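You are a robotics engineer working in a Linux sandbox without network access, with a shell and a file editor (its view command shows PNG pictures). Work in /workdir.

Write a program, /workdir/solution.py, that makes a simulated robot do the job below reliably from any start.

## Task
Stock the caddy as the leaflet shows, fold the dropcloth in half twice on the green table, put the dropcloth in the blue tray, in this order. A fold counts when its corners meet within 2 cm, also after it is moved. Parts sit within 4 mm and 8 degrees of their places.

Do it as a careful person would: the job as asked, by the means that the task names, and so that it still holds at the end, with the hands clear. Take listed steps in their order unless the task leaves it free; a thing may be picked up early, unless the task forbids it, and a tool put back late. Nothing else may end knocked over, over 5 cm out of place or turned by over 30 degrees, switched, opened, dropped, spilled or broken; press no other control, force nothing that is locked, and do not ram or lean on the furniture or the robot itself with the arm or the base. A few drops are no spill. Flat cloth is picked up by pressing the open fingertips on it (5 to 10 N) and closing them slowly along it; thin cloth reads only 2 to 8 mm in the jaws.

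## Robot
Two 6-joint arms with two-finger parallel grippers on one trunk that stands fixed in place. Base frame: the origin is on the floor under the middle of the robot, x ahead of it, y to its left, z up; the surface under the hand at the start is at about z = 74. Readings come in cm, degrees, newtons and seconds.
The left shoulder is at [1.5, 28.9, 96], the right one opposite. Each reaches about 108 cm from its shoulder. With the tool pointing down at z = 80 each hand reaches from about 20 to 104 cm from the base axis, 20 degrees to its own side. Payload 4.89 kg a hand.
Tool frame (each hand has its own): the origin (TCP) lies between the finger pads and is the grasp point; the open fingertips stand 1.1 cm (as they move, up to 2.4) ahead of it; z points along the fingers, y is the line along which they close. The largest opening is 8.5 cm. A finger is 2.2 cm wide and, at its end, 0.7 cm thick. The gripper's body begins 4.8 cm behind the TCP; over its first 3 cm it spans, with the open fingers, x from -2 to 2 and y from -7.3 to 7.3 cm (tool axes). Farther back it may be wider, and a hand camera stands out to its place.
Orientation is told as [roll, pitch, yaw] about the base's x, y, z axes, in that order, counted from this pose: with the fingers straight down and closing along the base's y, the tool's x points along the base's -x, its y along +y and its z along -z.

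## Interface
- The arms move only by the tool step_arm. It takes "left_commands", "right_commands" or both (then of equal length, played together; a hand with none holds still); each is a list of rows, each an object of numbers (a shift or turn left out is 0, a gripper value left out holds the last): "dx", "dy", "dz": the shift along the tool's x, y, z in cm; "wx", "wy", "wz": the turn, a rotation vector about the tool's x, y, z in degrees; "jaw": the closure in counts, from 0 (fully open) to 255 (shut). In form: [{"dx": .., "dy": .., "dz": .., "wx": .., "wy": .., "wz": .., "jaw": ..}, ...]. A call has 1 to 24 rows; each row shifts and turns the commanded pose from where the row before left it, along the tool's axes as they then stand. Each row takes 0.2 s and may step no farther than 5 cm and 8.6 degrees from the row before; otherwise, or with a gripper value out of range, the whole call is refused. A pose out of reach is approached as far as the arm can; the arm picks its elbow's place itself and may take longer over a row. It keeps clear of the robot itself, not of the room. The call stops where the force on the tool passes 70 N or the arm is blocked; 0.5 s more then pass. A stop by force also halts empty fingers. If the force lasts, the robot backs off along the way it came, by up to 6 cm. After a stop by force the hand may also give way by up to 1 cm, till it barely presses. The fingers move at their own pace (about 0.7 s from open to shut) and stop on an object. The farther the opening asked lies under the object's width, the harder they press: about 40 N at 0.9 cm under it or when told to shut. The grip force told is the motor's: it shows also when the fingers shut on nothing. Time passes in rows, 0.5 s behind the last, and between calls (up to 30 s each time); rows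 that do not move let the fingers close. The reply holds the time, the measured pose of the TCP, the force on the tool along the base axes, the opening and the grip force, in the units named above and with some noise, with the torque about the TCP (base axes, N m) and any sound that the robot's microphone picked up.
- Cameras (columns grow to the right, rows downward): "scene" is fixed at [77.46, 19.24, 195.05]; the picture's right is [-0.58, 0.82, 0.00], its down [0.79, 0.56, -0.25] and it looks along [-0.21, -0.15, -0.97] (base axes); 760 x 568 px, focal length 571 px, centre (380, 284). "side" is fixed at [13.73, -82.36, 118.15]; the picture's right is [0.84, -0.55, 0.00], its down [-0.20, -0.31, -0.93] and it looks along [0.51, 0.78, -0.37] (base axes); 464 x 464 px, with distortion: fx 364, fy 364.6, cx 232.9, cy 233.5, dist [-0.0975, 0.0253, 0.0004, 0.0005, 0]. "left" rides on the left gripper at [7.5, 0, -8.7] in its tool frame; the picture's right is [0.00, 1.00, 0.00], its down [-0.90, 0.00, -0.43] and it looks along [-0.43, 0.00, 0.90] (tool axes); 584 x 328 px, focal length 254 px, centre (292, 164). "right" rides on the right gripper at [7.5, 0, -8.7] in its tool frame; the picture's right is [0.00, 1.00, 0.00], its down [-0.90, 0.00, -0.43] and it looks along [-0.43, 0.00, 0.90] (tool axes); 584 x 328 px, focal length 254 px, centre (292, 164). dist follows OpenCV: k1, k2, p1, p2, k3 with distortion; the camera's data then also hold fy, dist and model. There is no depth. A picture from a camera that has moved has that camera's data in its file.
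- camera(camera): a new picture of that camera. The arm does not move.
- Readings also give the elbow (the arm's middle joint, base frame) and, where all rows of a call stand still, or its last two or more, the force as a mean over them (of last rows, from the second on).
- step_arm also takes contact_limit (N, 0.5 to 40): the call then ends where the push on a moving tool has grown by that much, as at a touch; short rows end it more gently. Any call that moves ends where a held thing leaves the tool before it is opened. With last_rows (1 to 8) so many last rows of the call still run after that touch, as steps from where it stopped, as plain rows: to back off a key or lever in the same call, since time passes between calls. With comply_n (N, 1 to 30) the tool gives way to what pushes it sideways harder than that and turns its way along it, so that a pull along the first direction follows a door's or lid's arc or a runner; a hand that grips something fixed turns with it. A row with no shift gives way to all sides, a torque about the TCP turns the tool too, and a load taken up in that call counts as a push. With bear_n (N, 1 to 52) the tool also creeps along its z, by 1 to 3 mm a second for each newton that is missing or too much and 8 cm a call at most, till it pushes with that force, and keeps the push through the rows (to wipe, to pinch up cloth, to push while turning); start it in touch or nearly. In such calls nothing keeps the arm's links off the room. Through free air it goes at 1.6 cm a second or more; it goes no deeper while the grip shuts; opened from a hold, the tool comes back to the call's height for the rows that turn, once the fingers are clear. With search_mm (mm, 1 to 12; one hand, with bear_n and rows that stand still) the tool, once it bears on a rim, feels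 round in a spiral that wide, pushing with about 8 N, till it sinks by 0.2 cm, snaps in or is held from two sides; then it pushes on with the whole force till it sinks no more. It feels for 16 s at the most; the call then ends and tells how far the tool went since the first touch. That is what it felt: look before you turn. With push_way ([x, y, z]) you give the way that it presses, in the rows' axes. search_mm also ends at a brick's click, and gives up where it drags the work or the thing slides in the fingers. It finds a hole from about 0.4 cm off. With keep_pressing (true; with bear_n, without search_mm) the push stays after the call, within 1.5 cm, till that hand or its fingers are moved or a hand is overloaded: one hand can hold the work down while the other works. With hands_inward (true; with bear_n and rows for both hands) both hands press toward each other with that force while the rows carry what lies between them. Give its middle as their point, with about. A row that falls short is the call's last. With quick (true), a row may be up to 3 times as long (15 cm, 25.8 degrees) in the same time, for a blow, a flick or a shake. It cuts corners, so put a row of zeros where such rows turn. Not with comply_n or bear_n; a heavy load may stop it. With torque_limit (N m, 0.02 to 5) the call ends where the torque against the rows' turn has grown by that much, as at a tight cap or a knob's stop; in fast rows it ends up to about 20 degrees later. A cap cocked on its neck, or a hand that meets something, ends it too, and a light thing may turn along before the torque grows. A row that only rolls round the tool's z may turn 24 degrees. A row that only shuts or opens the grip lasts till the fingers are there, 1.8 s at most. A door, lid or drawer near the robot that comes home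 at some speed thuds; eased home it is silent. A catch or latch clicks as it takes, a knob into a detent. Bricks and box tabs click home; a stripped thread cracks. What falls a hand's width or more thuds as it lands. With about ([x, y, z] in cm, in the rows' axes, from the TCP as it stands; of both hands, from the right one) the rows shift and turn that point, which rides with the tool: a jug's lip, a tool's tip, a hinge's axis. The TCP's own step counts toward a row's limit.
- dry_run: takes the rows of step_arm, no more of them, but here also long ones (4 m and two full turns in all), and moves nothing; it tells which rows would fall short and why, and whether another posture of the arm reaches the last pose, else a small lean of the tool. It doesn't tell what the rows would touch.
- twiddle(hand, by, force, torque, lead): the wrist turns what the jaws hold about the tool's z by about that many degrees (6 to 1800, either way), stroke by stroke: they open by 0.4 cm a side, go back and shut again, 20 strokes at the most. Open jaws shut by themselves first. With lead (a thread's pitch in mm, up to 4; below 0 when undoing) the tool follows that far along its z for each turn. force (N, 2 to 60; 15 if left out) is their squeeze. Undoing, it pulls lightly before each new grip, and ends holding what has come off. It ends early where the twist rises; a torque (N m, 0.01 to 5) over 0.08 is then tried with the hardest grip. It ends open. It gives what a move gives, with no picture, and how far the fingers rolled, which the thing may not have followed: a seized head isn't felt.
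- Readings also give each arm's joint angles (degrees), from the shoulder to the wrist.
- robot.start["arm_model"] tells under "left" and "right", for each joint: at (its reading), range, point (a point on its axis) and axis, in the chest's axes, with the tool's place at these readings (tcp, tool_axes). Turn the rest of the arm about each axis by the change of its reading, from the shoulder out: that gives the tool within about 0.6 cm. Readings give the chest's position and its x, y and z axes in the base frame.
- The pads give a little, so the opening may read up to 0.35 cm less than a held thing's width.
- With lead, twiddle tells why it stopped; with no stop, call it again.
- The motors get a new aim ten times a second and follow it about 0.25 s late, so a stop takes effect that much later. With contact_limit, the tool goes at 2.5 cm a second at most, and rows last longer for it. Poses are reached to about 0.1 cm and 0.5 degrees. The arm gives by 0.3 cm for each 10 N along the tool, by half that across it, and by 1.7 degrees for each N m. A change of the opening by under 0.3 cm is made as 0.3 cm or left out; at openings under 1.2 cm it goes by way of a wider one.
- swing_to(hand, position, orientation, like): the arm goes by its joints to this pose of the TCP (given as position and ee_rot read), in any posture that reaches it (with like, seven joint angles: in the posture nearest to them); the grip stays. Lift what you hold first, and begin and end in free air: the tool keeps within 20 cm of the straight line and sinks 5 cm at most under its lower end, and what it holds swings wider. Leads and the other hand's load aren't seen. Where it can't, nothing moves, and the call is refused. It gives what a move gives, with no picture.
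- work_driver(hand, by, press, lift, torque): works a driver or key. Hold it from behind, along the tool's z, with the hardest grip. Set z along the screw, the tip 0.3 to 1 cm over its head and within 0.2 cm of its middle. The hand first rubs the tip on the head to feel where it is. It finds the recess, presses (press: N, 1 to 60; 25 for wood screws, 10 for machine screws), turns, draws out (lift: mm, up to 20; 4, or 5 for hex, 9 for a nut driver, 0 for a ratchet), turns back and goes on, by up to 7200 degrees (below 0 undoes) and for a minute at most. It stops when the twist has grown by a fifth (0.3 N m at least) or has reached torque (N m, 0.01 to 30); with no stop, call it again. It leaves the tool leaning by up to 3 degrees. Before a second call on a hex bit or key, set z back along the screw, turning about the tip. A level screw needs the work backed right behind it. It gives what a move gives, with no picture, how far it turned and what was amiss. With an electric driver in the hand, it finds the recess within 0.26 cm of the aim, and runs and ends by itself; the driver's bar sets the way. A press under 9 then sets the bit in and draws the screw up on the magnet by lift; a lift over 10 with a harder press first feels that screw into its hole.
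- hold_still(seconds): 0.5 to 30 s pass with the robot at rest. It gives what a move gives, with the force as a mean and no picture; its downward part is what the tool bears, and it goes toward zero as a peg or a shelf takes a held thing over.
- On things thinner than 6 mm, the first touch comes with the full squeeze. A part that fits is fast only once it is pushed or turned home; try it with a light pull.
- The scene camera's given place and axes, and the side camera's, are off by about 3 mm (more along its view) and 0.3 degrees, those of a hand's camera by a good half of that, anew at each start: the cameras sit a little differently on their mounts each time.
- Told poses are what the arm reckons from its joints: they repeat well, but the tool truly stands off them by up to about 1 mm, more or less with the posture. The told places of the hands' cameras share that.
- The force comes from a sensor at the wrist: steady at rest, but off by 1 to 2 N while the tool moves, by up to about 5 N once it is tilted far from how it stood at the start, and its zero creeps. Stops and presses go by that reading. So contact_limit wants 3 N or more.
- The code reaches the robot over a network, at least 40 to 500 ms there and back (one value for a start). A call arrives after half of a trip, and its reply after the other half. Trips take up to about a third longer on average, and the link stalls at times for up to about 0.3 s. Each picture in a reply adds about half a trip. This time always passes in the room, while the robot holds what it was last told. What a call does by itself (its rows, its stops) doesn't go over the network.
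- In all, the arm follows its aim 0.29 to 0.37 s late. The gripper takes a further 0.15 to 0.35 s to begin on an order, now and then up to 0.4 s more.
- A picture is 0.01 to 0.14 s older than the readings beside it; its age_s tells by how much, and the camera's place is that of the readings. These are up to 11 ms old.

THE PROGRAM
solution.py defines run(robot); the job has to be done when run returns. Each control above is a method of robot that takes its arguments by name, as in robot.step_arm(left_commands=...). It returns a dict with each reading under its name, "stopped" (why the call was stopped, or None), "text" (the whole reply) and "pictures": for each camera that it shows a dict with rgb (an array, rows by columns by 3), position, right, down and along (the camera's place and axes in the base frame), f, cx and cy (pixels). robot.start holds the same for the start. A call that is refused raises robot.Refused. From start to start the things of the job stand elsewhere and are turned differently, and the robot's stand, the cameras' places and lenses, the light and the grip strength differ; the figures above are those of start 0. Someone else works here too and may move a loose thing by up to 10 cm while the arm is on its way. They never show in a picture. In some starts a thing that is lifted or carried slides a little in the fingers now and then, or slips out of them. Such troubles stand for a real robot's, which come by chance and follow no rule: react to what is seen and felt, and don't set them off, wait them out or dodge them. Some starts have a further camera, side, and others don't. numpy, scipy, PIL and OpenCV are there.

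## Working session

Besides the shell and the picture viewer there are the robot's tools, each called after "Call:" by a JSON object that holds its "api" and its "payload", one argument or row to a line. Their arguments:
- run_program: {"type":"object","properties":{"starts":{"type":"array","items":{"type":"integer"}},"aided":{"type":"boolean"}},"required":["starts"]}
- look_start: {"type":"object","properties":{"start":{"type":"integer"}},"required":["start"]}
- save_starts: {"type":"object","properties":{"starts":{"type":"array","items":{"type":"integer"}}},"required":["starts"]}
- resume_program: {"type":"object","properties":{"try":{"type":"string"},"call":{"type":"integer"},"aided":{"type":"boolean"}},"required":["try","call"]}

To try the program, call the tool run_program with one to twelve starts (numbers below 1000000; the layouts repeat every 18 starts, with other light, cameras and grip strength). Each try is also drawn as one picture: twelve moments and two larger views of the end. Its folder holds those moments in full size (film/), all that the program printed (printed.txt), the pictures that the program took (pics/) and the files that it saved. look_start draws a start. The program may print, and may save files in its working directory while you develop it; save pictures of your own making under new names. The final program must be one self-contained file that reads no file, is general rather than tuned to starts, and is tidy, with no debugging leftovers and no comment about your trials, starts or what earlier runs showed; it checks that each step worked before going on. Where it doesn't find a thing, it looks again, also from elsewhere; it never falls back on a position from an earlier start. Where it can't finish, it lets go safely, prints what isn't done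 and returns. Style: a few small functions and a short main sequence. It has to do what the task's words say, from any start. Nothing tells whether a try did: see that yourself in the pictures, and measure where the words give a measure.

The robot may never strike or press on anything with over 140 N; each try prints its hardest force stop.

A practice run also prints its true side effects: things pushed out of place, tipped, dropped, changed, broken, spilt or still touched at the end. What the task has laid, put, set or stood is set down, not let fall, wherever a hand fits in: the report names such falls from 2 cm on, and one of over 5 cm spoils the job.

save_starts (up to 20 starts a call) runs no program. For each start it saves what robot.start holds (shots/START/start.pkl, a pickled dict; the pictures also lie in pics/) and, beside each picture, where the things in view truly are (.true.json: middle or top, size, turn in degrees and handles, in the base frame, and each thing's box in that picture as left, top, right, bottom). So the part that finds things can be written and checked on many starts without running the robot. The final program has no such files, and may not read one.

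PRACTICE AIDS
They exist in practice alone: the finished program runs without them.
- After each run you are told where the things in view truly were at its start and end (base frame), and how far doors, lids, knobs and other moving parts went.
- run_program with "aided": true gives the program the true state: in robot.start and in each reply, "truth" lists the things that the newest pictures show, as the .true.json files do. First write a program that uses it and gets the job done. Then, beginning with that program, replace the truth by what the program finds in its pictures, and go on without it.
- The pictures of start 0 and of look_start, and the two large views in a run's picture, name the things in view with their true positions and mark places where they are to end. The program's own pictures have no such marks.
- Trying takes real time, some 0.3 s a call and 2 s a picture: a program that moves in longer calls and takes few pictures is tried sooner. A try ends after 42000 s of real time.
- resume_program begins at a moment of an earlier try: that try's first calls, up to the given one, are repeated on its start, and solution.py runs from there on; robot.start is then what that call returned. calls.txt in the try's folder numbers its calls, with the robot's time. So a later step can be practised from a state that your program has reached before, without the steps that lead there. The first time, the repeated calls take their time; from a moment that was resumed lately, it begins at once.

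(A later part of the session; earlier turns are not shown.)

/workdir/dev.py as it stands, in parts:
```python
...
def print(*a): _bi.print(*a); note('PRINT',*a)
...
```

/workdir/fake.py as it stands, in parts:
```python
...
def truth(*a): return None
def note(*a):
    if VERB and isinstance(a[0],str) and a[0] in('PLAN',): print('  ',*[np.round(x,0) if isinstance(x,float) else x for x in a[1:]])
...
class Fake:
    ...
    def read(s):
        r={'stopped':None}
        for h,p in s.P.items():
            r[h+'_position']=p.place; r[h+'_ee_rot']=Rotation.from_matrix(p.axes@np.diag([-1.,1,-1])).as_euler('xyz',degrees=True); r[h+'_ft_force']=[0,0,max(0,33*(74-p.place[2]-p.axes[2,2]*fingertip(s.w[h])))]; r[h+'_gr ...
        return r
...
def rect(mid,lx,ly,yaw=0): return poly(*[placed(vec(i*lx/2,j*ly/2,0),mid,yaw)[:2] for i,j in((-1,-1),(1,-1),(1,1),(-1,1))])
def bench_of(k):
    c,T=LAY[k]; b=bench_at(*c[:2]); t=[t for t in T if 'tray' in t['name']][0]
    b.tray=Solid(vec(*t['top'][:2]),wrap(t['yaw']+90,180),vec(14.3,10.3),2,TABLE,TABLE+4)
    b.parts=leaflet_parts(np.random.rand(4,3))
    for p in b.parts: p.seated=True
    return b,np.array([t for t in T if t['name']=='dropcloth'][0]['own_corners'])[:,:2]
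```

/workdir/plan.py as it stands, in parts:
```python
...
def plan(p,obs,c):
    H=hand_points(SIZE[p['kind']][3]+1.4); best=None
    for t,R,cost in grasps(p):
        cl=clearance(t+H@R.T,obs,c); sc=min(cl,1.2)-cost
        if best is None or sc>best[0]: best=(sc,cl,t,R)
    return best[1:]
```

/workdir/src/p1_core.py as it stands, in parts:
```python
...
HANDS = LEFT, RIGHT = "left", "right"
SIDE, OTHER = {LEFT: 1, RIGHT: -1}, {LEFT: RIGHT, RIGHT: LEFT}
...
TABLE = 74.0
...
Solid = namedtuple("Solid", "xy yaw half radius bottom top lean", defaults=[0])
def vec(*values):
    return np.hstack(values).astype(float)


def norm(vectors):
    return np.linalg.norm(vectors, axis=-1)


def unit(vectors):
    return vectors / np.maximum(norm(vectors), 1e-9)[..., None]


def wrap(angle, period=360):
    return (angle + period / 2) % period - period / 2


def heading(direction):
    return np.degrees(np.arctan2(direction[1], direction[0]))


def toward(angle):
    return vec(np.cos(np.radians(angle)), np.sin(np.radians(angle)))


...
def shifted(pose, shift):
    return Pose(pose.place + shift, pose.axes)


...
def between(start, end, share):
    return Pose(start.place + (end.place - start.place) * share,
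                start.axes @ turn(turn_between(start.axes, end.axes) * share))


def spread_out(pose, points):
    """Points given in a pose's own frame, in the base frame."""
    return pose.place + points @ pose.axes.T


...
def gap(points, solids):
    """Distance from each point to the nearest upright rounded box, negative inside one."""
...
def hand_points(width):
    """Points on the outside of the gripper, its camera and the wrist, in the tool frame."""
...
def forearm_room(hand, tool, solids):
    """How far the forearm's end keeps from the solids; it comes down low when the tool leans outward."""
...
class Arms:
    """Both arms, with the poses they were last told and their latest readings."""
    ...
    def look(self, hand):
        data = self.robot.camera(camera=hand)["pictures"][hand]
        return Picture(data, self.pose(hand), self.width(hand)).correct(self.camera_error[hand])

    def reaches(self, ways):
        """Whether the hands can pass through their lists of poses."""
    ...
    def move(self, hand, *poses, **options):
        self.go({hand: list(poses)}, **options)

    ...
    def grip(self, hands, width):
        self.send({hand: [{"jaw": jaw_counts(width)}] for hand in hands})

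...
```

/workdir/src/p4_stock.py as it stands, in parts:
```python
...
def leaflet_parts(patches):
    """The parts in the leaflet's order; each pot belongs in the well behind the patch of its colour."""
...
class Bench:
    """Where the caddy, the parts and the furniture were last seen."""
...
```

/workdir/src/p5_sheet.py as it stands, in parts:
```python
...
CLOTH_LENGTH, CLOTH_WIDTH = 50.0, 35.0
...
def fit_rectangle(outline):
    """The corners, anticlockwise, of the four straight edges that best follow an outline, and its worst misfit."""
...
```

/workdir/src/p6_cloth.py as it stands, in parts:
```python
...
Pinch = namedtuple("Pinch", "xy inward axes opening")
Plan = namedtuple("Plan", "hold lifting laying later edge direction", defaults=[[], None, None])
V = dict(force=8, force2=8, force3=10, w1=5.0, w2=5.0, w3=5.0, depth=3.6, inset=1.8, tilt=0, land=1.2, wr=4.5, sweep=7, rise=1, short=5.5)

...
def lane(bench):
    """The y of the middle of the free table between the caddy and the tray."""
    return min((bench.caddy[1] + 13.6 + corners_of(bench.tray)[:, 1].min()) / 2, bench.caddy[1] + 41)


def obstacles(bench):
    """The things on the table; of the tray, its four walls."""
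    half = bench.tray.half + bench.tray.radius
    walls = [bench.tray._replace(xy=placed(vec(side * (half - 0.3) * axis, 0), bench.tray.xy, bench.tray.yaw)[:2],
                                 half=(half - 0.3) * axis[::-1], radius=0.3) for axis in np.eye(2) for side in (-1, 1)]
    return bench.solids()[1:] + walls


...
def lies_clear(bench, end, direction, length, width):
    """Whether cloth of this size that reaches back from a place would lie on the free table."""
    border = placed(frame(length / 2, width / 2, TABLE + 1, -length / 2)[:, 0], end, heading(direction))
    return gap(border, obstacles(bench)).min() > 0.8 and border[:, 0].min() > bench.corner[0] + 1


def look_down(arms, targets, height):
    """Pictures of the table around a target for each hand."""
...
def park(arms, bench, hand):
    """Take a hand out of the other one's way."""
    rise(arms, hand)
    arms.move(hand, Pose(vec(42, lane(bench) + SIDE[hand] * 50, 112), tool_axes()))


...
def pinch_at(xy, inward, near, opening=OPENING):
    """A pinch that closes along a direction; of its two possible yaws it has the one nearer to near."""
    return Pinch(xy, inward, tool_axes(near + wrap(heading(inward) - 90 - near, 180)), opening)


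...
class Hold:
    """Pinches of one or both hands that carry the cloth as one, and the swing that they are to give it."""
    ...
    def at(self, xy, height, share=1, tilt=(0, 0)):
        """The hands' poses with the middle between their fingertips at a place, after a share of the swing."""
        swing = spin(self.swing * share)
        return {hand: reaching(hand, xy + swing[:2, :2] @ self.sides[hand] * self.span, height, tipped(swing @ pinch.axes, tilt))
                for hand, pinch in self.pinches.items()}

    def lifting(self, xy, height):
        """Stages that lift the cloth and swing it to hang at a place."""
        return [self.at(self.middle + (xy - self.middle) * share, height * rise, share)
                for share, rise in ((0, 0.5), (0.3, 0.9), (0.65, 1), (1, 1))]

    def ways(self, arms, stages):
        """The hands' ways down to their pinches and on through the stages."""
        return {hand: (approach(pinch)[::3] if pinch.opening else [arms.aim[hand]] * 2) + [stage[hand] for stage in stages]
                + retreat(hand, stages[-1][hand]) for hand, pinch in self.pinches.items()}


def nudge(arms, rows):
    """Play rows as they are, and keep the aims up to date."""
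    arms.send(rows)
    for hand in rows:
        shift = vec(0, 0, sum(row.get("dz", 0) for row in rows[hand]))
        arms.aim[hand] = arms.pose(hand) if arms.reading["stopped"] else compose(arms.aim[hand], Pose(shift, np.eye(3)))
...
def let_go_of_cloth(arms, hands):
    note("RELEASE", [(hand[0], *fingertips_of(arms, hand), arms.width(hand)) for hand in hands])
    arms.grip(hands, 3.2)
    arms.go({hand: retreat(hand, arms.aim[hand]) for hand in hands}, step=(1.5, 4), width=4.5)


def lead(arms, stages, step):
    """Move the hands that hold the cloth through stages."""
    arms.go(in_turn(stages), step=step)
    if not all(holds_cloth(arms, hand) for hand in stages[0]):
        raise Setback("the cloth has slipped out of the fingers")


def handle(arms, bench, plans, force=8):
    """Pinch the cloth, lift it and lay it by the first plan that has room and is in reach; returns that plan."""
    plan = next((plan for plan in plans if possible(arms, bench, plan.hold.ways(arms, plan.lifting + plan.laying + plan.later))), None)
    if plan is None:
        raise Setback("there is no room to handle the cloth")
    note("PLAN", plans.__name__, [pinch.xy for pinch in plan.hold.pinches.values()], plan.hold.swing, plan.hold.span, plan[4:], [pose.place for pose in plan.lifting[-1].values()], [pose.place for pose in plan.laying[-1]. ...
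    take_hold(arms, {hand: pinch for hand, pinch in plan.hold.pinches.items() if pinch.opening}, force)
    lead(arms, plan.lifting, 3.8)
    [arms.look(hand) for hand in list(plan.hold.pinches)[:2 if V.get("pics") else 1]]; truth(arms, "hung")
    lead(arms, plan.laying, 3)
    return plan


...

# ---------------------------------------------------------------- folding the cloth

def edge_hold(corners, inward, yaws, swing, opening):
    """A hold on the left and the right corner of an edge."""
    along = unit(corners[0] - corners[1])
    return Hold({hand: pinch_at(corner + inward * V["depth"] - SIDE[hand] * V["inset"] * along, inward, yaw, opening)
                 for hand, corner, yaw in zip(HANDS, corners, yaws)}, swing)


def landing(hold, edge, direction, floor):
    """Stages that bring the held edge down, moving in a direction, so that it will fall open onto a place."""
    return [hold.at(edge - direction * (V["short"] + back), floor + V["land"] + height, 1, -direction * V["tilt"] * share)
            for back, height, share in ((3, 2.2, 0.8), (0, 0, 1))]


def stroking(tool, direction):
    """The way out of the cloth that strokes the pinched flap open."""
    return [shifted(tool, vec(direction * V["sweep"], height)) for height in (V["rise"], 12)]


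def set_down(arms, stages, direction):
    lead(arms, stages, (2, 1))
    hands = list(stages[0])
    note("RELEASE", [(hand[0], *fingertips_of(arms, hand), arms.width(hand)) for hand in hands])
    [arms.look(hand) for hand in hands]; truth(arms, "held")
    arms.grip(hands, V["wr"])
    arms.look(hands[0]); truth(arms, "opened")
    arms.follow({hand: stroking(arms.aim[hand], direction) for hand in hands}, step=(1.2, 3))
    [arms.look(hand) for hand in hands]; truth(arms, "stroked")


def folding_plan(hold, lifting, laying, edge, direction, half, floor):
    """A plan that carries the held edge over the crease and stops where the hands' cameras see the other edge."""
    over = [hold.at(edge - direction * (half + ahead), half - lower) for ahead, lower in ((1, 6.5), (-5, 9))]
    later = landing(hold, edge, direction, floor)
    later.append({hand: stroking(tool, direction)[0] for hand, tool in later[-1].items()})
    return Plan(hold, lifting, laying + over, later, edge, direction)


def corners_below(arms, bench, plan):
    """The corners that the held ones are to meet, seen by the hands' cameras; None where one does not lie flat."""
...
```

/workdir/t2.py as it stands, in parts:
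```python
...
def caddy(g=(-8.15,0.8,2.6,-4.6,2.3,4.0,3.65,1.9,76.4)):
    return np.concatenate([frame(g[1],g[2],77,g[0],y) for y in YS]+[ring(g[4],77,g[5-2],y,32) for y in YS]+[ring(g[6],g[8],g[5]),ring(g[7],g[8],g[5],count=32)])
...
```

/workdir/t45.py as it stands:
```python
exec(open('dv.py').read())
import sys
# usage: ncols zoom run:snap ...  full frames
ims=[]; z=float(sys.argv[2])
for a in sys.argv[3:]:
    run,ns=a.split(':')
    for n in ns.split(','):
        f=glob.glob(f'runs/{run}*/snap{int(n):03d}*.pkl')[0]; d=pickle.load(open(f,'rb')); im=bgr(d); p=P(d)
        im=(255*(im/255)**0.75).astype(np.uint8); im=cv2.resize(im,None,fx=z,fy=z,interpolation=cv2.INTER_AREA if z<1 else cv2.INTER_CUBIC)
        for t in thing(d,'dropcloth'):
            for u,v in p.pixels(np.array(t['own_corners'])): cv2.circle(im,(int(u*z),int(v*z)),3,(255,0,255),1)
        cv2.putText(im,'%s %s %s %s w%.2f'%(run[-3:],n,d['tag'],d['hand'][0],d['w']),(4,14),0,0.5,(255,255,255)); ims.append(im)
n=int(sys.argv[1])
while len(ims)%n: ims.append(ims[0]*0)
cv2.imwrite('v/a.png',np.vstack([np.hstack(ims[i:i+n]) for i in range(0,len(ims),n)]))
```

View /workdir/v/a.png

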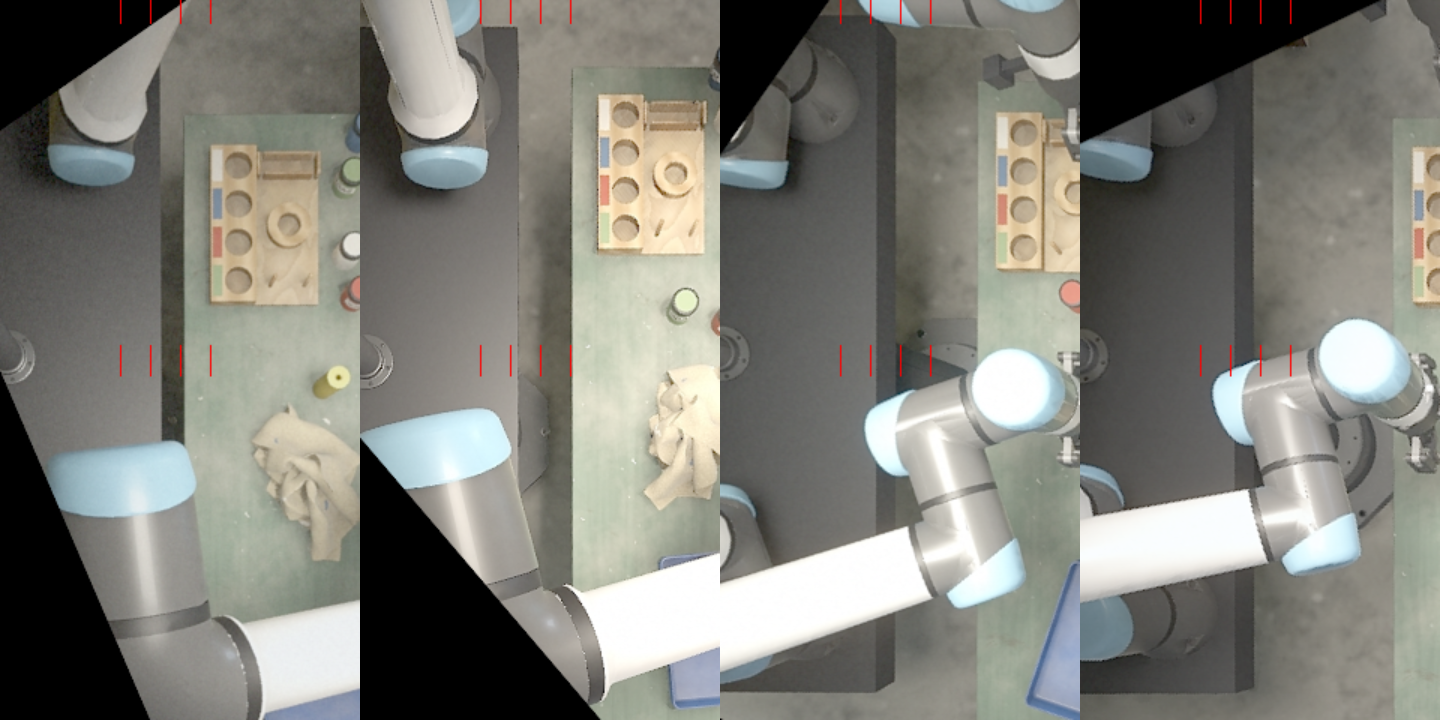

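```bash
cd /workdir; cat t32.py; cat t41.py | head -30
```

```text
exec(open('dv.py').read())
import sys,re
LAY=pickle.load(open('layouts.pkl','rb'))
def states(s,run):
    b=bench_at(*LAY[s%18][0][:2]); out=[]; cur=[]
    log=open(f'runs/{run}_start{s}/log.txt').read().split('\n')
    files={int(re.search(r'snap(\d+)',f).group(1)):f for f in glob.glob(f'runs/{run}_start{s}/snap*.pkl')}
    for l in log:
        if l.startswith('  snap') and 'look_down' in l: cur.append(int(l.split()[1]))
        elif l.startswith('tray'): cur=[]
        elif l.startswith('sheet'): out.append([cur,[],'']); cur=[]
        elif l.startswith('PLAN') and out:
            out[-1][1]=[vec(*map(float,m.split())) for m in re.findall(r'\[([^\]]*)\]',l[:l.index(')')])]; out[-1][2]=l.split()[1][:7]
    return b,[([pickle.load(open(files[k],'rb')) for k in ks],m,n) for ks,m,n in out]
if __name__=='__main__':
    rows=[]; lo,hi=map(int,sys.argv[2].split('-')); cell=float(sys.argv[3])
    for s in map(int,sys.argv[4:]):
        b,St=states(s,sys.argv[1]); ims=[]
        for ds,marks,name in St[lo:hi]:
            pics=[P(d) for d in ds]; sh=see_cloth(pics,b); c=[t for d in ds for t in thing(d,'dropcloth')]
            ims.append(show_sheet(pics,b,sh,c[0]['own_corners'] if c else None,half=(30,32),cell=cell,marks=marks)); cv2.putText(ims[-1],f'{s} {name}',(4,30),0,0.45,(255,255,255))
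        ims+=[ims[0]*0]*(hi-lo-len(ims)); rows.append(np.hstack(ims))
    cv2.imwrite('v/a.png',np.vstack(rows))
import re,sys,numpy as np
np.set_printoptions(precision=0,suppress=True,linewidth=200)
num=lambda s:[float(x) for x in re.findall(r'-?\d+\.?\d*',s)]
run=sys.argv[1]
for s in sys.argv[2:]:
    L=open(f'runs/{run}_start{s}/log.txt').read().split('\n'); k=0; t=0; print('==',s)
    for i,l in enumerate(L):
        m=re.search(r' t [\d.]+ (\d+)',l)
        if m: t=int(m.group(1))//60
        if l.startswith('PLAN'): name=l.split()[1][:6]; n=num(l); hands=np.array([num(x) for x in re.findall(r'\[([^\]]*)\]',l) if len(num(x))==3]); span=num(l[l.index(')'):])[1]; w=''
        if l.startswith('PINCH'): w=l[8]+' '+l.split()[-2]
        if l.startswith('CLOTH hung'):
            c=np.array(num(l)[:12]).reshape(4,3); H=hands[:len(hands)//2]-(0,0,2.5); d=np.linalg.norm(c[:,None]-H,axis=-1)
            nxt=next((x for x in L[i+1:] if x.startswith('CLOTH')),l); e=num(nxt[nxt.index('sides'):])[:4]
            free=[j for j in range(4) if j not in d.argmin(0)]
            print(k,t,name,'span',round(span),w,'held',d.argmin(0),d.min(0),'free z',c[free,2]-74,'apart',round(np.linalg.norm(c[free[0]]-c[free[1]])),'-> sides',np.array(e),'open',num(nxt)[12]); k+=1
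```

```bash
cd /workdir && python3 t32.py 017 0-7 0.25 91 92 93 94 96 97 && cp v/a.png v/b.png && python3 t32.py 017 0-7 0.25 95 98 101 103 105 107
```

```text
(no output)
```

View /workdir/v/b.png

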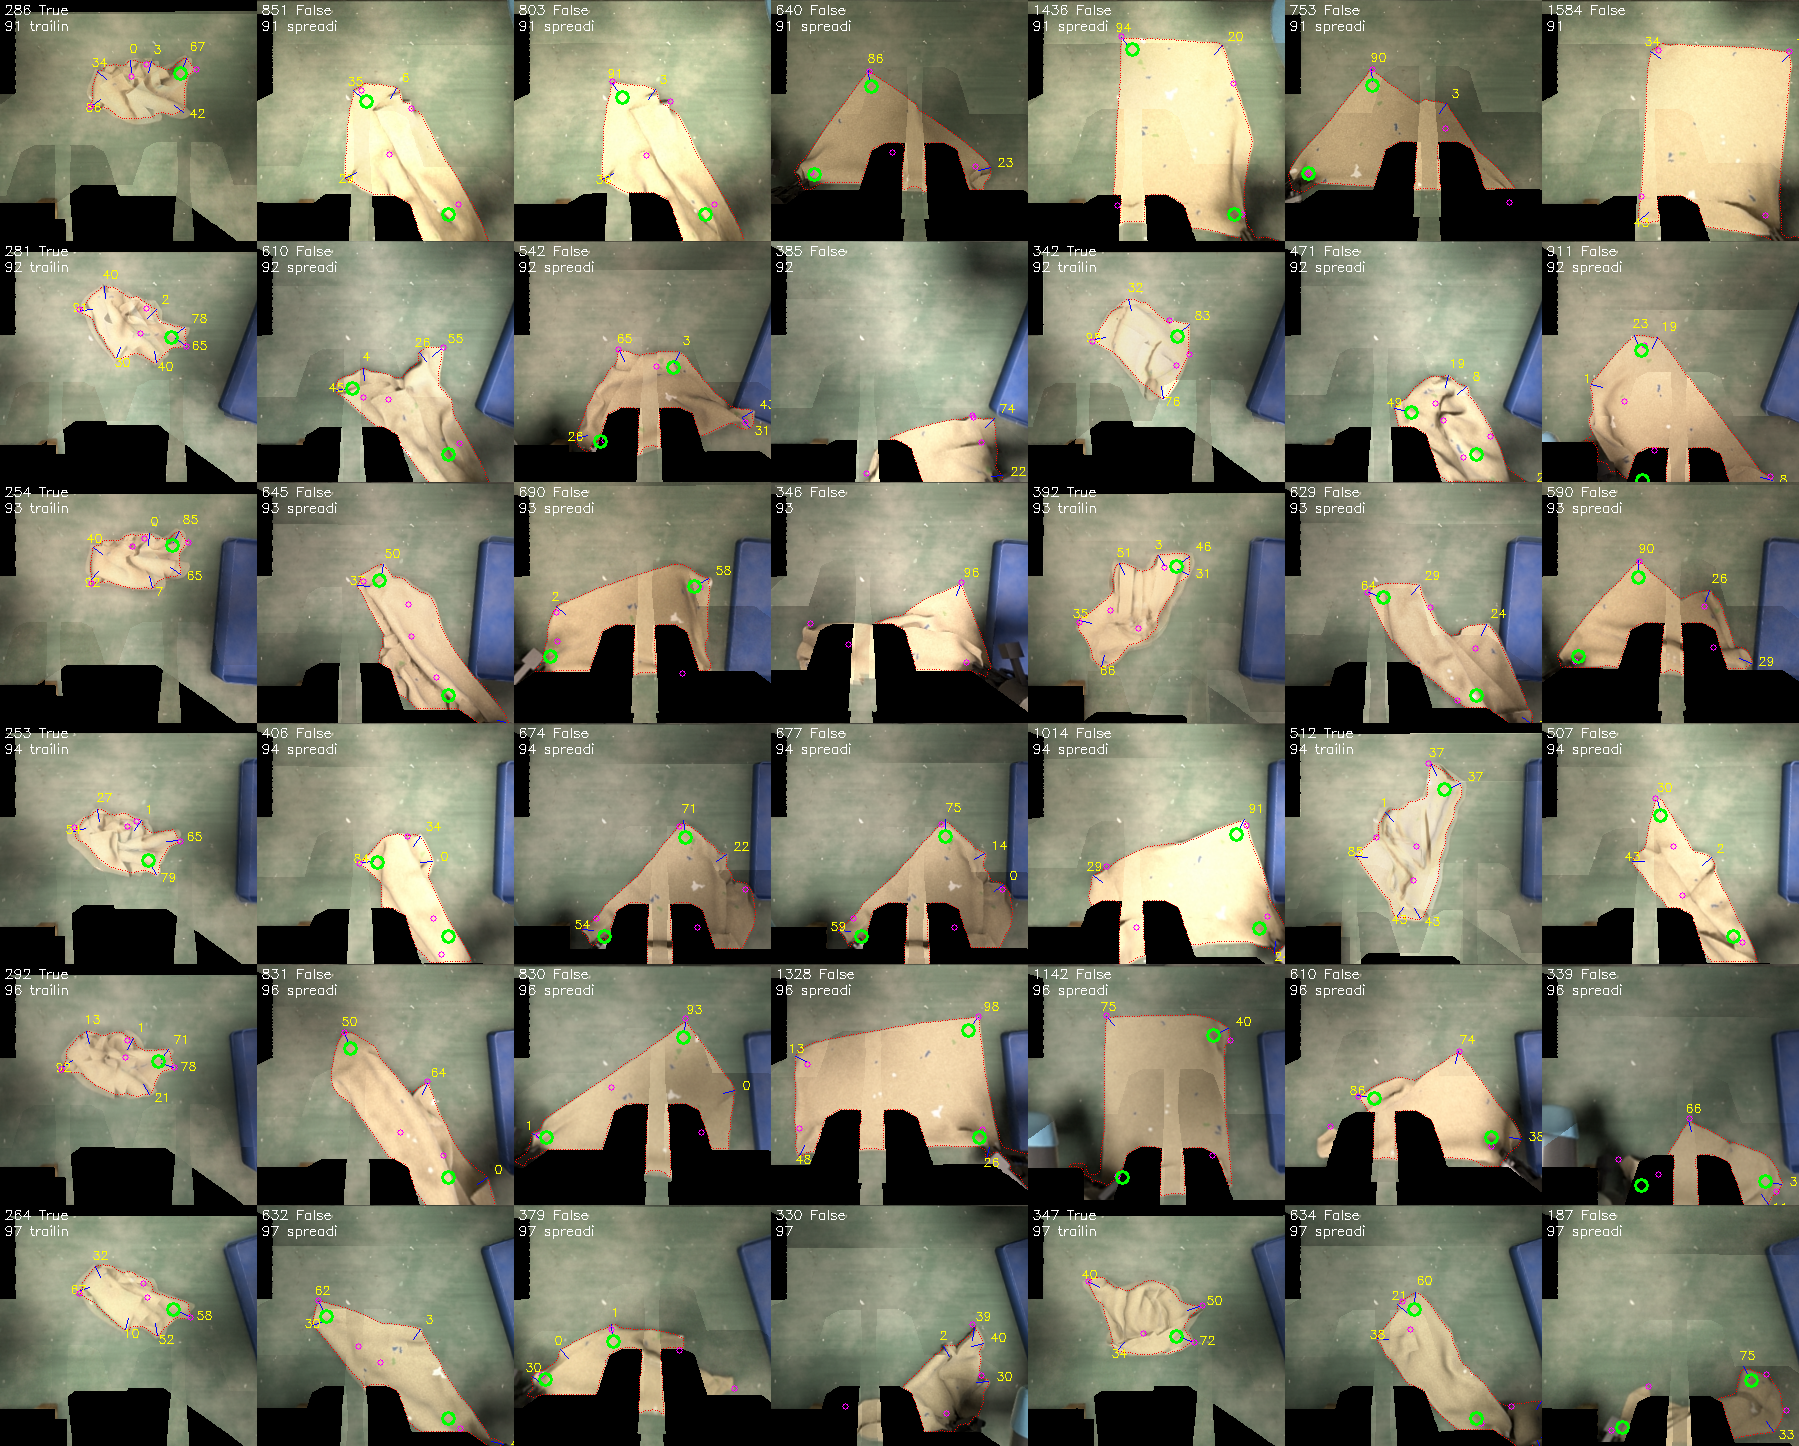

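View /workdir/v/a.png

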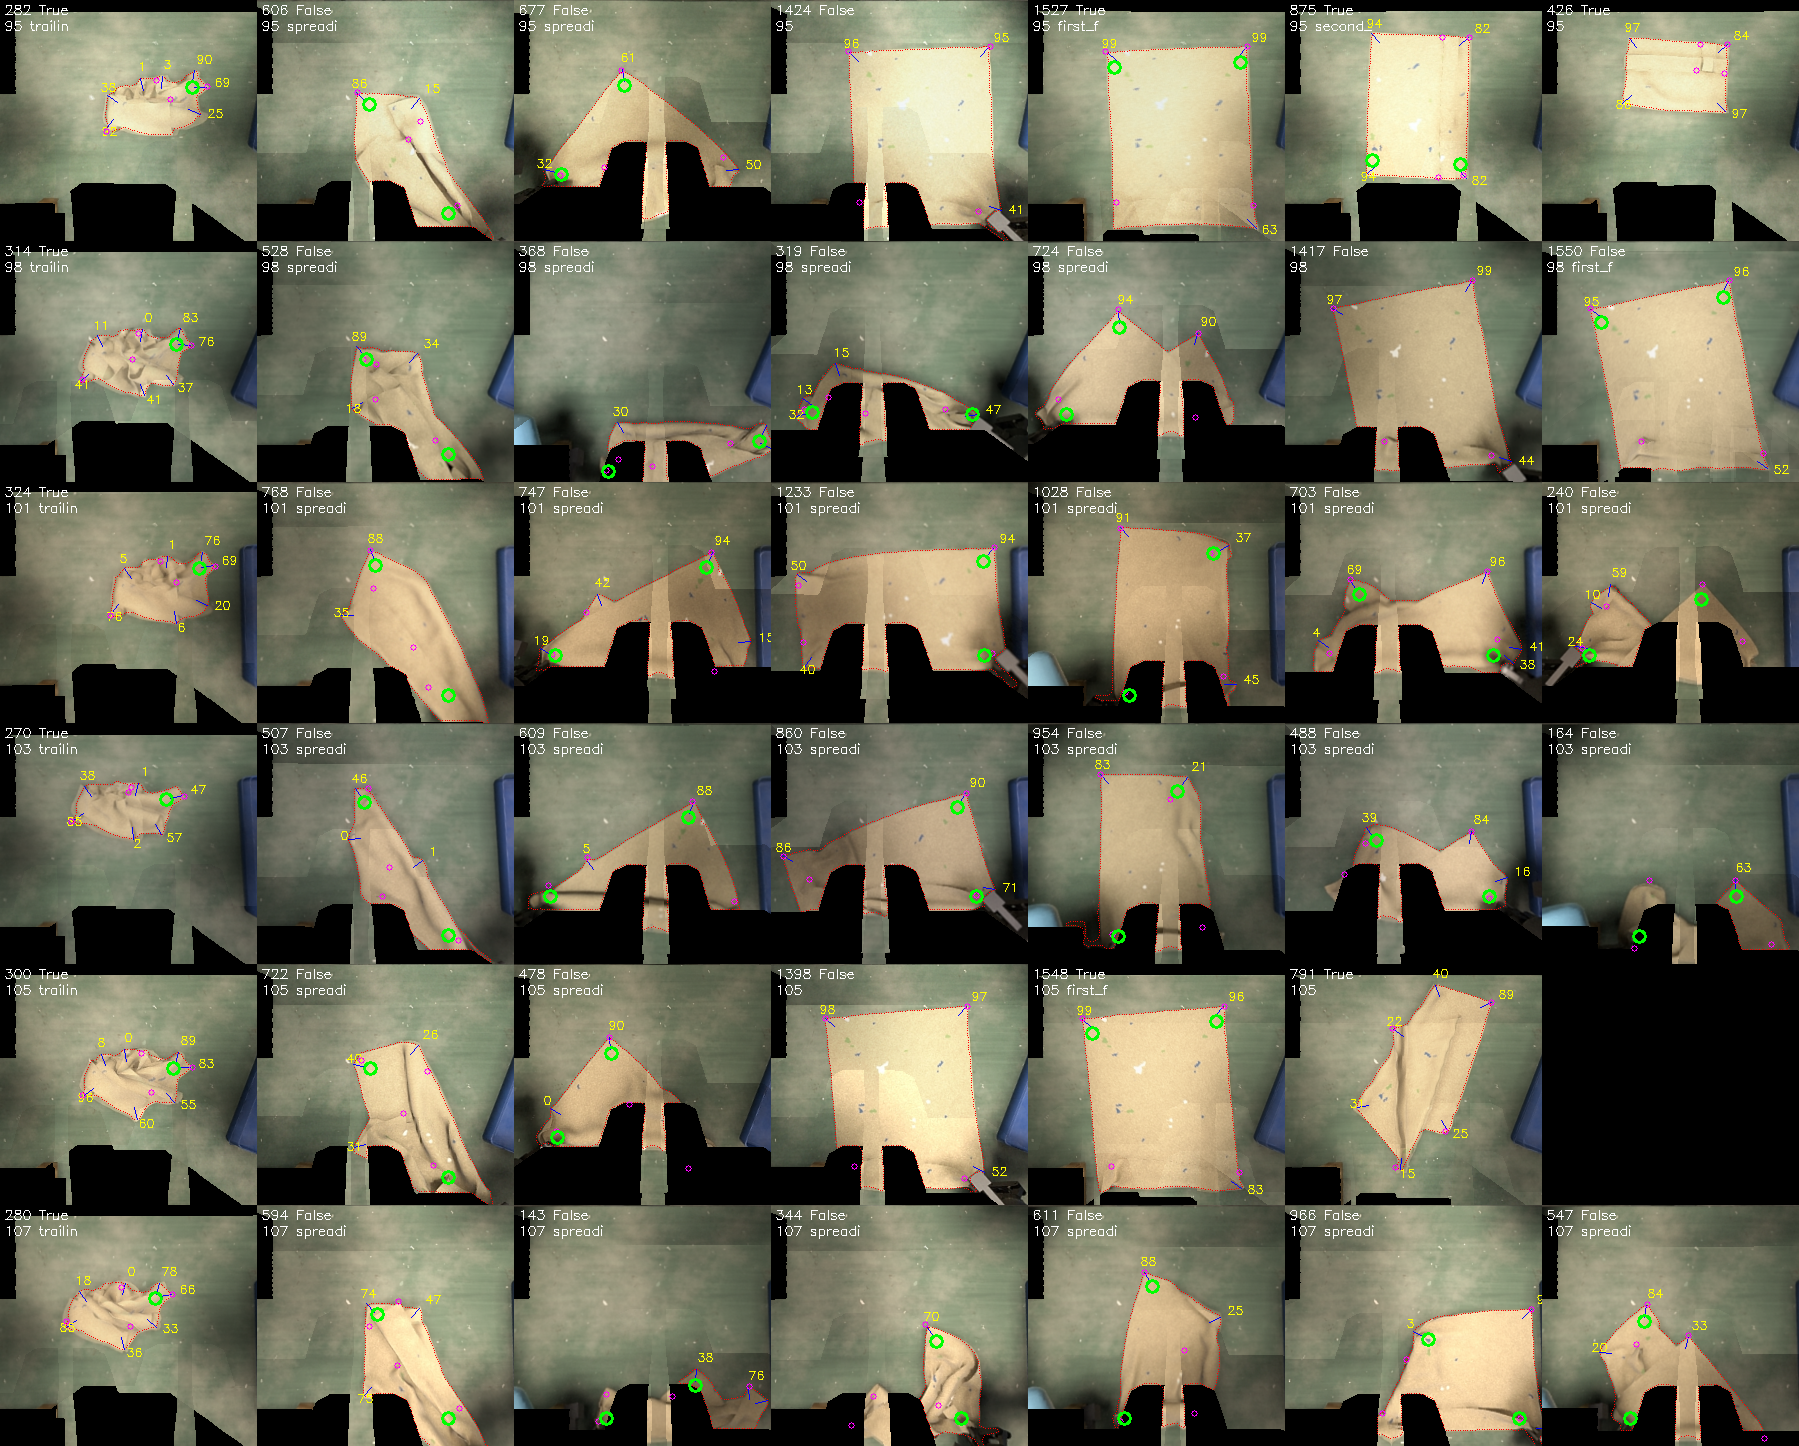

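```bash
cd /workdir && cp src/p6_cloth.py old_p6_v6.py
python3 - <<'E'
s=open('src/p6_cloth.py').read()
i=s.index('# ---------------------------------------------------------------- folding the cloth')
head=s[:i]
head=head.replace('''Plan = namedtuple("Plan", "hold lifting laying later edge direction", defaults=[[], None, None])''','''Plan = namedtuple("Plan", "hold lifting laying")''')
head=head.replace('''V = dict(force=8, force2=8, force3=10, w1=5.0, w2=5.0, w3=5.0, depth=3.6, inset=1.8, tilt=0, land=1.2, wr=4.5, sweep=7, rise=1, short=5.5)''','''V = dict(force=8, force2=8, force3=9, w1=5.0, w2=5.0, w3=5.0, depth=3.6, inset=2.0, tilt=25, dip=9, low=1.2)''')
head=head.replace("plan.lifting + plan.laying + plan.later","plan.lifting + plan.laying").replace("plan[4:], ","")
head=head.replace('''    def lifting(self, xy, height):
        """Stages that lift the cloth and swing it to hang at a place."""
        return [self.at(self.middle + (xy - self.middle) * share, height * rise, share)
                for share, rise in ((0, 0.5), (0.3, 0.9), (0.65, 1), (1, 1))]
''','''    def lifting(self, xy, height):
        """Stages that lift the cloth and swing it to hang at a place."""
        return [self.at(self.middle + (xy - self.middle) * share, min(height, limit), share)
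                for share, limit in ((0, 28), (0.3, 50), (0.65, height), (1, height))]

    def drawing(self, bench, start, end, hang, low, tilt=0):
        """Stages that draw the hanging cloth onto the table, so that all its layers trail straight behind the hands.

        Where it hangs beyond the table's near edge, that edge sweeps it back; elsewhere it touches down at a glance.
        """
        direction = unit(end - start)
        beyond = start[0] < bench.corner[0] - 4
        opening = [(0, hang - V["dip"])] if beyond else [(0, hang + 2), (12, hang - 3)]
        return ([self.at(start + direction * ahead, height) for ahead, height in opening]
                + [self.at(end - direction * back, low + rest, 1, -direction * tilt) for back, rest in ((4, 1.5), (0, 0))])
''')
head=head.replace('''    lead(arms, plan.laying, 3)
    return plan''','''    for stage in plan.laying if V.get("pics") else ():
        lead(arms, [stage], 2.5); [arms.look(hand) for hand in plan.hold.pinches]; truth(arms, "stage")
    if not V.get("pics"): lead(arms, plan.laying, 2.5)
    return plan''')
fold='''# ---------------------------------------------------------------- folding the cloth

def folding_plans(bench, ends, length, opening, lanes, finish):
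    """Ways to pinch both ends of a fold line, hang the cloth doubled from it and draw it back onto the table."""
    along, hang = unit(ends[0] - ends[1]), (length - opening) / 2
    across, edge = toward(heading(along) - 90), bench.corner[0]
    for near, y, yaws, tilt in product((0, 3, 8), lanes, ((90, -90), (90, 90), (-90, 90), (-90, -90)), (V["tilt"], 10)):
        start, end = vec(max(edge - 7, 19) + near, y), vec(finish, y)
        hold = Hold({hand: pinch_at(point - SIDE[hand] * V["inset"] * along, across, yaw + heading(across), opening)
                     for hand, point, yaw in zip(HANDS, ends, yaws)}, -heading(across), 0, 0.4)
        if lies_clear(bench, end + (3, 0), vec(1, 0), finish - edge, norm(ends[0] - ends[1]) + 1):
            yield Plan(hold, hold.lifting(start, hang + 5), hold.drawing(bench, start, end, hang, V["low"], tilt))


def fold_lengthwise(arms, bench, hem):
    """Make the first fold, half the cloth's length from the hem."""
    ends = hem + toward(heading(hem[0] - hem[1]) - 90) * CLOTH_LENGTH / 2
    finish = np.clip(62, bench.corner[0] + 29, bench.corner[0] + 36)
    handle(arms, bench, folding_plans(bench, ends, CLOTH_LENGTH, V["w1"], lane(bench) + vec(0, 2, -2), finish), V["force"])
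    let_go_of_cloth(arms, HANDS)


def sides_of(sheet):
    """The corners of a folded cloth: near left and near right, far left and far right."""
    corners, misfit = fit_rectangle(sheet.outline)
    note("rectangle", corners, norm(corners - np.roll(corners, 1, 0)), misfit)
    pairs = corners[np.argsort(corners[:, 0])].reshape(2, 2, 2)
    return np.array([pair[np.argsort(-pair[:, 1])] for pair in pairs])


def fold_across(arms, bench, sheet):
    """Make the second fold, and lay it in line with the tray."""
    lanes = bench.caddy[1] + vec(31, 34, 37, 40)
    in_line = bench.tray.xy[0] + (bench.tray.xy[1] - lanes[0]) * np.tan(np.radians(bench.tray.yaw)) / 2
    finish = np.clip(in_line + 6, max(bench.corner[0] + 21, 48), min(bench.corner[0] + 36, 72))
    handle(arms, bench, folding_plans(bench, sides_of(sheet).mean(1)[::-1], CLOTH_WIDTH, V["w2"], lanes, finish), V["force2"])
    let_go_of_cloth(arms, HANDS)


def carrying_plans(bench, sheet):
    """Ways for the left hand to draw the folded cloth by its left side over the tray's rim."""
    left, right = sides_of(sheet).mean(0)
    inward, way = unit(right - left), toward(bench.tray.yaw + 90)
    for near in (0, 180):
        hold = Hold({LEFT: pinch_at(left + inward * V["depth"], inward, near, V["w3"])}, wrap(heading(way) - heading(-inward)))
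        aside = toward(bench.tray.yaw) * np.clip((left - bench.tray.xy) @ toward(bench.tray.yaw), -3, 3)
        stages = [hold.at(bench.tray.xy + aside + way * ahead, height) for ahead, height in ((-16, 6.5), (-8, 6.5), (3, 2.5), (8, 1))]
        yield Plan(hold, [hold.at(hold.middle - 3 * inward, 3.5, 0)], stages)


def put_in_tray(arms, bench, sheet):
    park(arms, bench, RIGHT)
    handle(arms, bench, carrying_plans(bench, sheet), V["force3"])
    arms.grip([LEFT], 3.2)
    arms.move(LEFT, shifted(arms.aim[LEFT], (0, 0, 12)), step=2)
'''
open('src/p6_cloth.py','w').write(head+fold)
E
cat > x3.py <<'E'
import traceback
def setup95(robot):
    arms=begin(robot); bench=Bench(vec(39,-38,0),vec(25.6,-57.9),vec(74.8,-35),leaflet_parts(np.random.rand(4,3)))
    for p in bench.parts: p.seated=True
    bench.tray=Solid(vec(48.2,49.1),-11,vec(14.3,10.3),2,TABLE,TABLE+4)
    arms.camera_error[RIGHT]=np.array(ERR95)
    return arms,bench
def show(arms,tag):
    c=truth(arms,tag)
    if c is not None:
        d=norm(c[:,None]-c); _bi.print(tag,' '.join('(%.1f %.1f %.1f)'%(q[0],q[1],q[2]-74) for q in c),'nearest',np.sort(d)[:,1],'max %.1f'%d.max())
def run(robot):
    arms,bench=setup95(robot); V.update(pics=1)
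    try: experiment(arms,bench)
    except Exception: _bi.print(traceback.format_exc()[-400:])
HEM95=np.array([[37.5,26.6],[38.9,-7.9]])
ERR95=[-0.318, 0.103, 0.023, -0.022, 0.053, -0.089]
E
cat > x4.py <<'E'
def experiment(arms,bench):
    fold_lengthwise(arms,bench,HEM95); sheet=look_at_cloth(arms,bench); show(arms,'F1')
    fold_across(arms,bench,sheet); sheet=look_at_cloth(arms,bench); show(arms,'F2')
    put_in_tray(arms,bench,sheet); look_down(arms,{LEFT:bench.tray.xy},32); show(arms,'C')
E
cat > t43.py <<'E'
exec(open('fake.py').read())
import builtins as _bi
exec(open('x3.py').read()); exec(open('x4.py').read())
def begin(r): return Arms(r)
VERB='v' in sys.argv
Q=[rect((52,2),25,35),rect((46,-7),17.5,25)]
def look_at_cloth(arms,bench): look_down(arms,{h:vec(47,3+SIDE[h]*15) for h in HANDS},50); return Q.pop(0)
R=Fake(); a=Arms(R); look_down(a,{h:vec(59,3+SIDE[h]*15) for h in HANDS},50); R.start=R.read(); run(R); print(R.fails[:3],R.rows*0.2)
E
python3 t43.py v | grep -v '^    .*4.9\|5.0$' | awk 'p!=$0{print}{p=$0}' | cut -c1-220
```

```text
    ([65.1, 18.0, 37.2], [0, 15, 0]) ([65.1, -12.0, 37.2], [0, 15, 0]) 1.5
   folding_plans [array([62.56, 25.62]), array([63.8 , -4.89])] -2.0 31.0 [array([ 19.15,  18.19, 104.07]), array([ 19.  , -12.46, 103.97])] [array([62.64, 18.46, 77.44]), array([ 62.64, -12.46,  77.44])]
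    ([19.0, 18.5, 27.6], [3, -6, 90]) ([19.0, -12.5, 27.5], [0, 0, -90]) 0.0
    ([19.0, 18.5, 13.6], [3, -6, 90]) ([19.0, -12.5, 13.5], [0, 0, -90]) 0.0
    ([57.6, 18.5, 2.7], [25, 0, 90]) ([57.6, -12.5, 2.7], [-25, 0, -90]) 0.0
    ([61.6, 18.5, 1.2], [25, 0, 90]) ([61.6, -12.5, 1.2], [-25, 0, -90]) 0.0
    ([61.6, 18.5, 1.3], [25, 0, 90]) ([61.6, -12.5, 1.3], [-25, 0, -90]) 3.2
    ([63.1, 18.5, 17.8], [0, 0, 90]) ([63.1, -12.5, 17.8], [0, 0, -90]) 4.5
    ([53.1, 18.0, 37.2], [0, 15, 0]) ([53.1, -12.0, 37.2], [0, 15, 0]) 1.5
ms, bench, folding_plans(bench, sides_of(sheet).mean(1)[::-1], CLOTH_WIDTH, V["w2"], lanes, finish), V["force2"])
    ~~~~~~^^^^^^^^^^^^^^^^^^^^^^^^^^^^^^^^^^^^^^^^^^^^^^^^^^^^^^^^^^^^^^^^^^^^^^^^^^^^^^^^^^^^^^^^^^^^^^^^^^^^^^^^^^^^^^^^^^^^
  File "/workdir/src/p6_cloth.py", line 266, in handle
    raise Setback("there is no room to handle the cloth")
Setback: there is no room to handle the cloth

[('l', 0, [62.0, 2.0, 89.0], [23.0, 30.0, 87.0, 117.0, 88.0, 175.0]), ('l', 0, [62.0, 2.0, 89.0], [23.0, 30.0, 87.0, 117.0, 88.0, 175.0]), ('l', 0, [62.0, 2.0, 89.0], [23.0, 30.0, 87.0, 117.0, 88.0, 175.0])] 30.0
```

```bash
cd /workdir && cat > t46.py <<'E'
exec(open('fake.py').read())
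def why(arms,bench,ways):
    outside, solids = hand_points(5), obstacles(bench)
    tools = {hand: [between(*pair, share) for pair in zip([arms.aim[hand]] + way, way) for share in (0.25, 0.5, 0.75, 1)] for hand, way in ways.items()}
    hands = np.array([[spread_out(tool, outside) for tool in way] for way in tools.values()])
    g=gap(hands,solids).min(-1); d=norm(hands[0][:, ::2, None] - hands[-1][:, None, ::2]).min((1,2))
    arms.robot.fails=[]; ok=arms.reaches(ways)
    return 'tab %.1f'%(hands[..., outside[:, 2] < -2, 2].min()-TABLE),'gap %.1f'%g.min(),[int(v) for v in np.unravel_index(g.argmin(),g.shape)],'fore %.1f'%min(forearm_room(hand, tool, solids) for hand in tools for tool in tools[hand][3::4]),'hh %.1f@%d'%(d.min(),d.argmin()),ok,arms.robot.fails[:1]
if __name__=='__main__':
    b,_=bench_of(5); R=Fake(); a=Arms(R); look_down(a,{h:vec(47,3+SIDE[h]*15) for h in HANDS},50)
    for p in islice(folding_plans(b,sides_of(rect((52,2),25,35)).mean(1)[::-1],35,5,b.caddy[1]+vec(31,37),50),0,16,2):
        print(*why(a,b,p.hold.ways(a,p.lifting+p.laying)))
E
python3 t46.py
```

```text
tab 3.4 gap 3.7 [1, 30] fore 7.4 hh 0.4@21 False [('r', 4, [25.0, -13.0, 96.0], [36.0, -8.0, 124.0, 116.0, 90.0, -175.0])]
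tab 3.4 gap 1.9 [1, 32] fore 7.4 hh 3.3@2 True []
tab 3.4 gap 1.9 [1, 32] fore 7.4 hh 4.6@2 False [('l', 0, [63.0, 2.0, 89.0], [23.0, 30.0, 87.0, 117.0, 88.0, 175.0])]
tab 3.4 gap 3.7 [1, 30] fore 7.4 hh 3.4@2 False [('l', 0, [63.0, 2.0, 89.0], [23.0, 30.0, 87.0, 117.0, 88.0, 175.0])]
tab 3.4 gap 9.2 [1, 29] fore 7.4 hh 0.6@17 False [('r', 4, [25.0, -9.0, 96.0], [39.0, -5.0, 121.0, 117.0, 90.0, -175.0])]
tab 3.4 gap 4.8 [1, 30] fore 7.4 hh 3.3@2 True []
tab 3.4 gap 4.8 [1, 30] fore 7.4 hh 4.6@2 False [('l', 0, [63.0, 2.0, 89.0], [23.0, 30.0, 87.0, 117.0, 88.0, 175.0])]
tab 3.4 gap 9.2 [1, 29] fore 7.4 hh 3.4@2 False [('l', 0, [63.0, 2.0, 89.0], [23.0, 30.0, 87.0, 117.0, 88.0, 175.0])]
```

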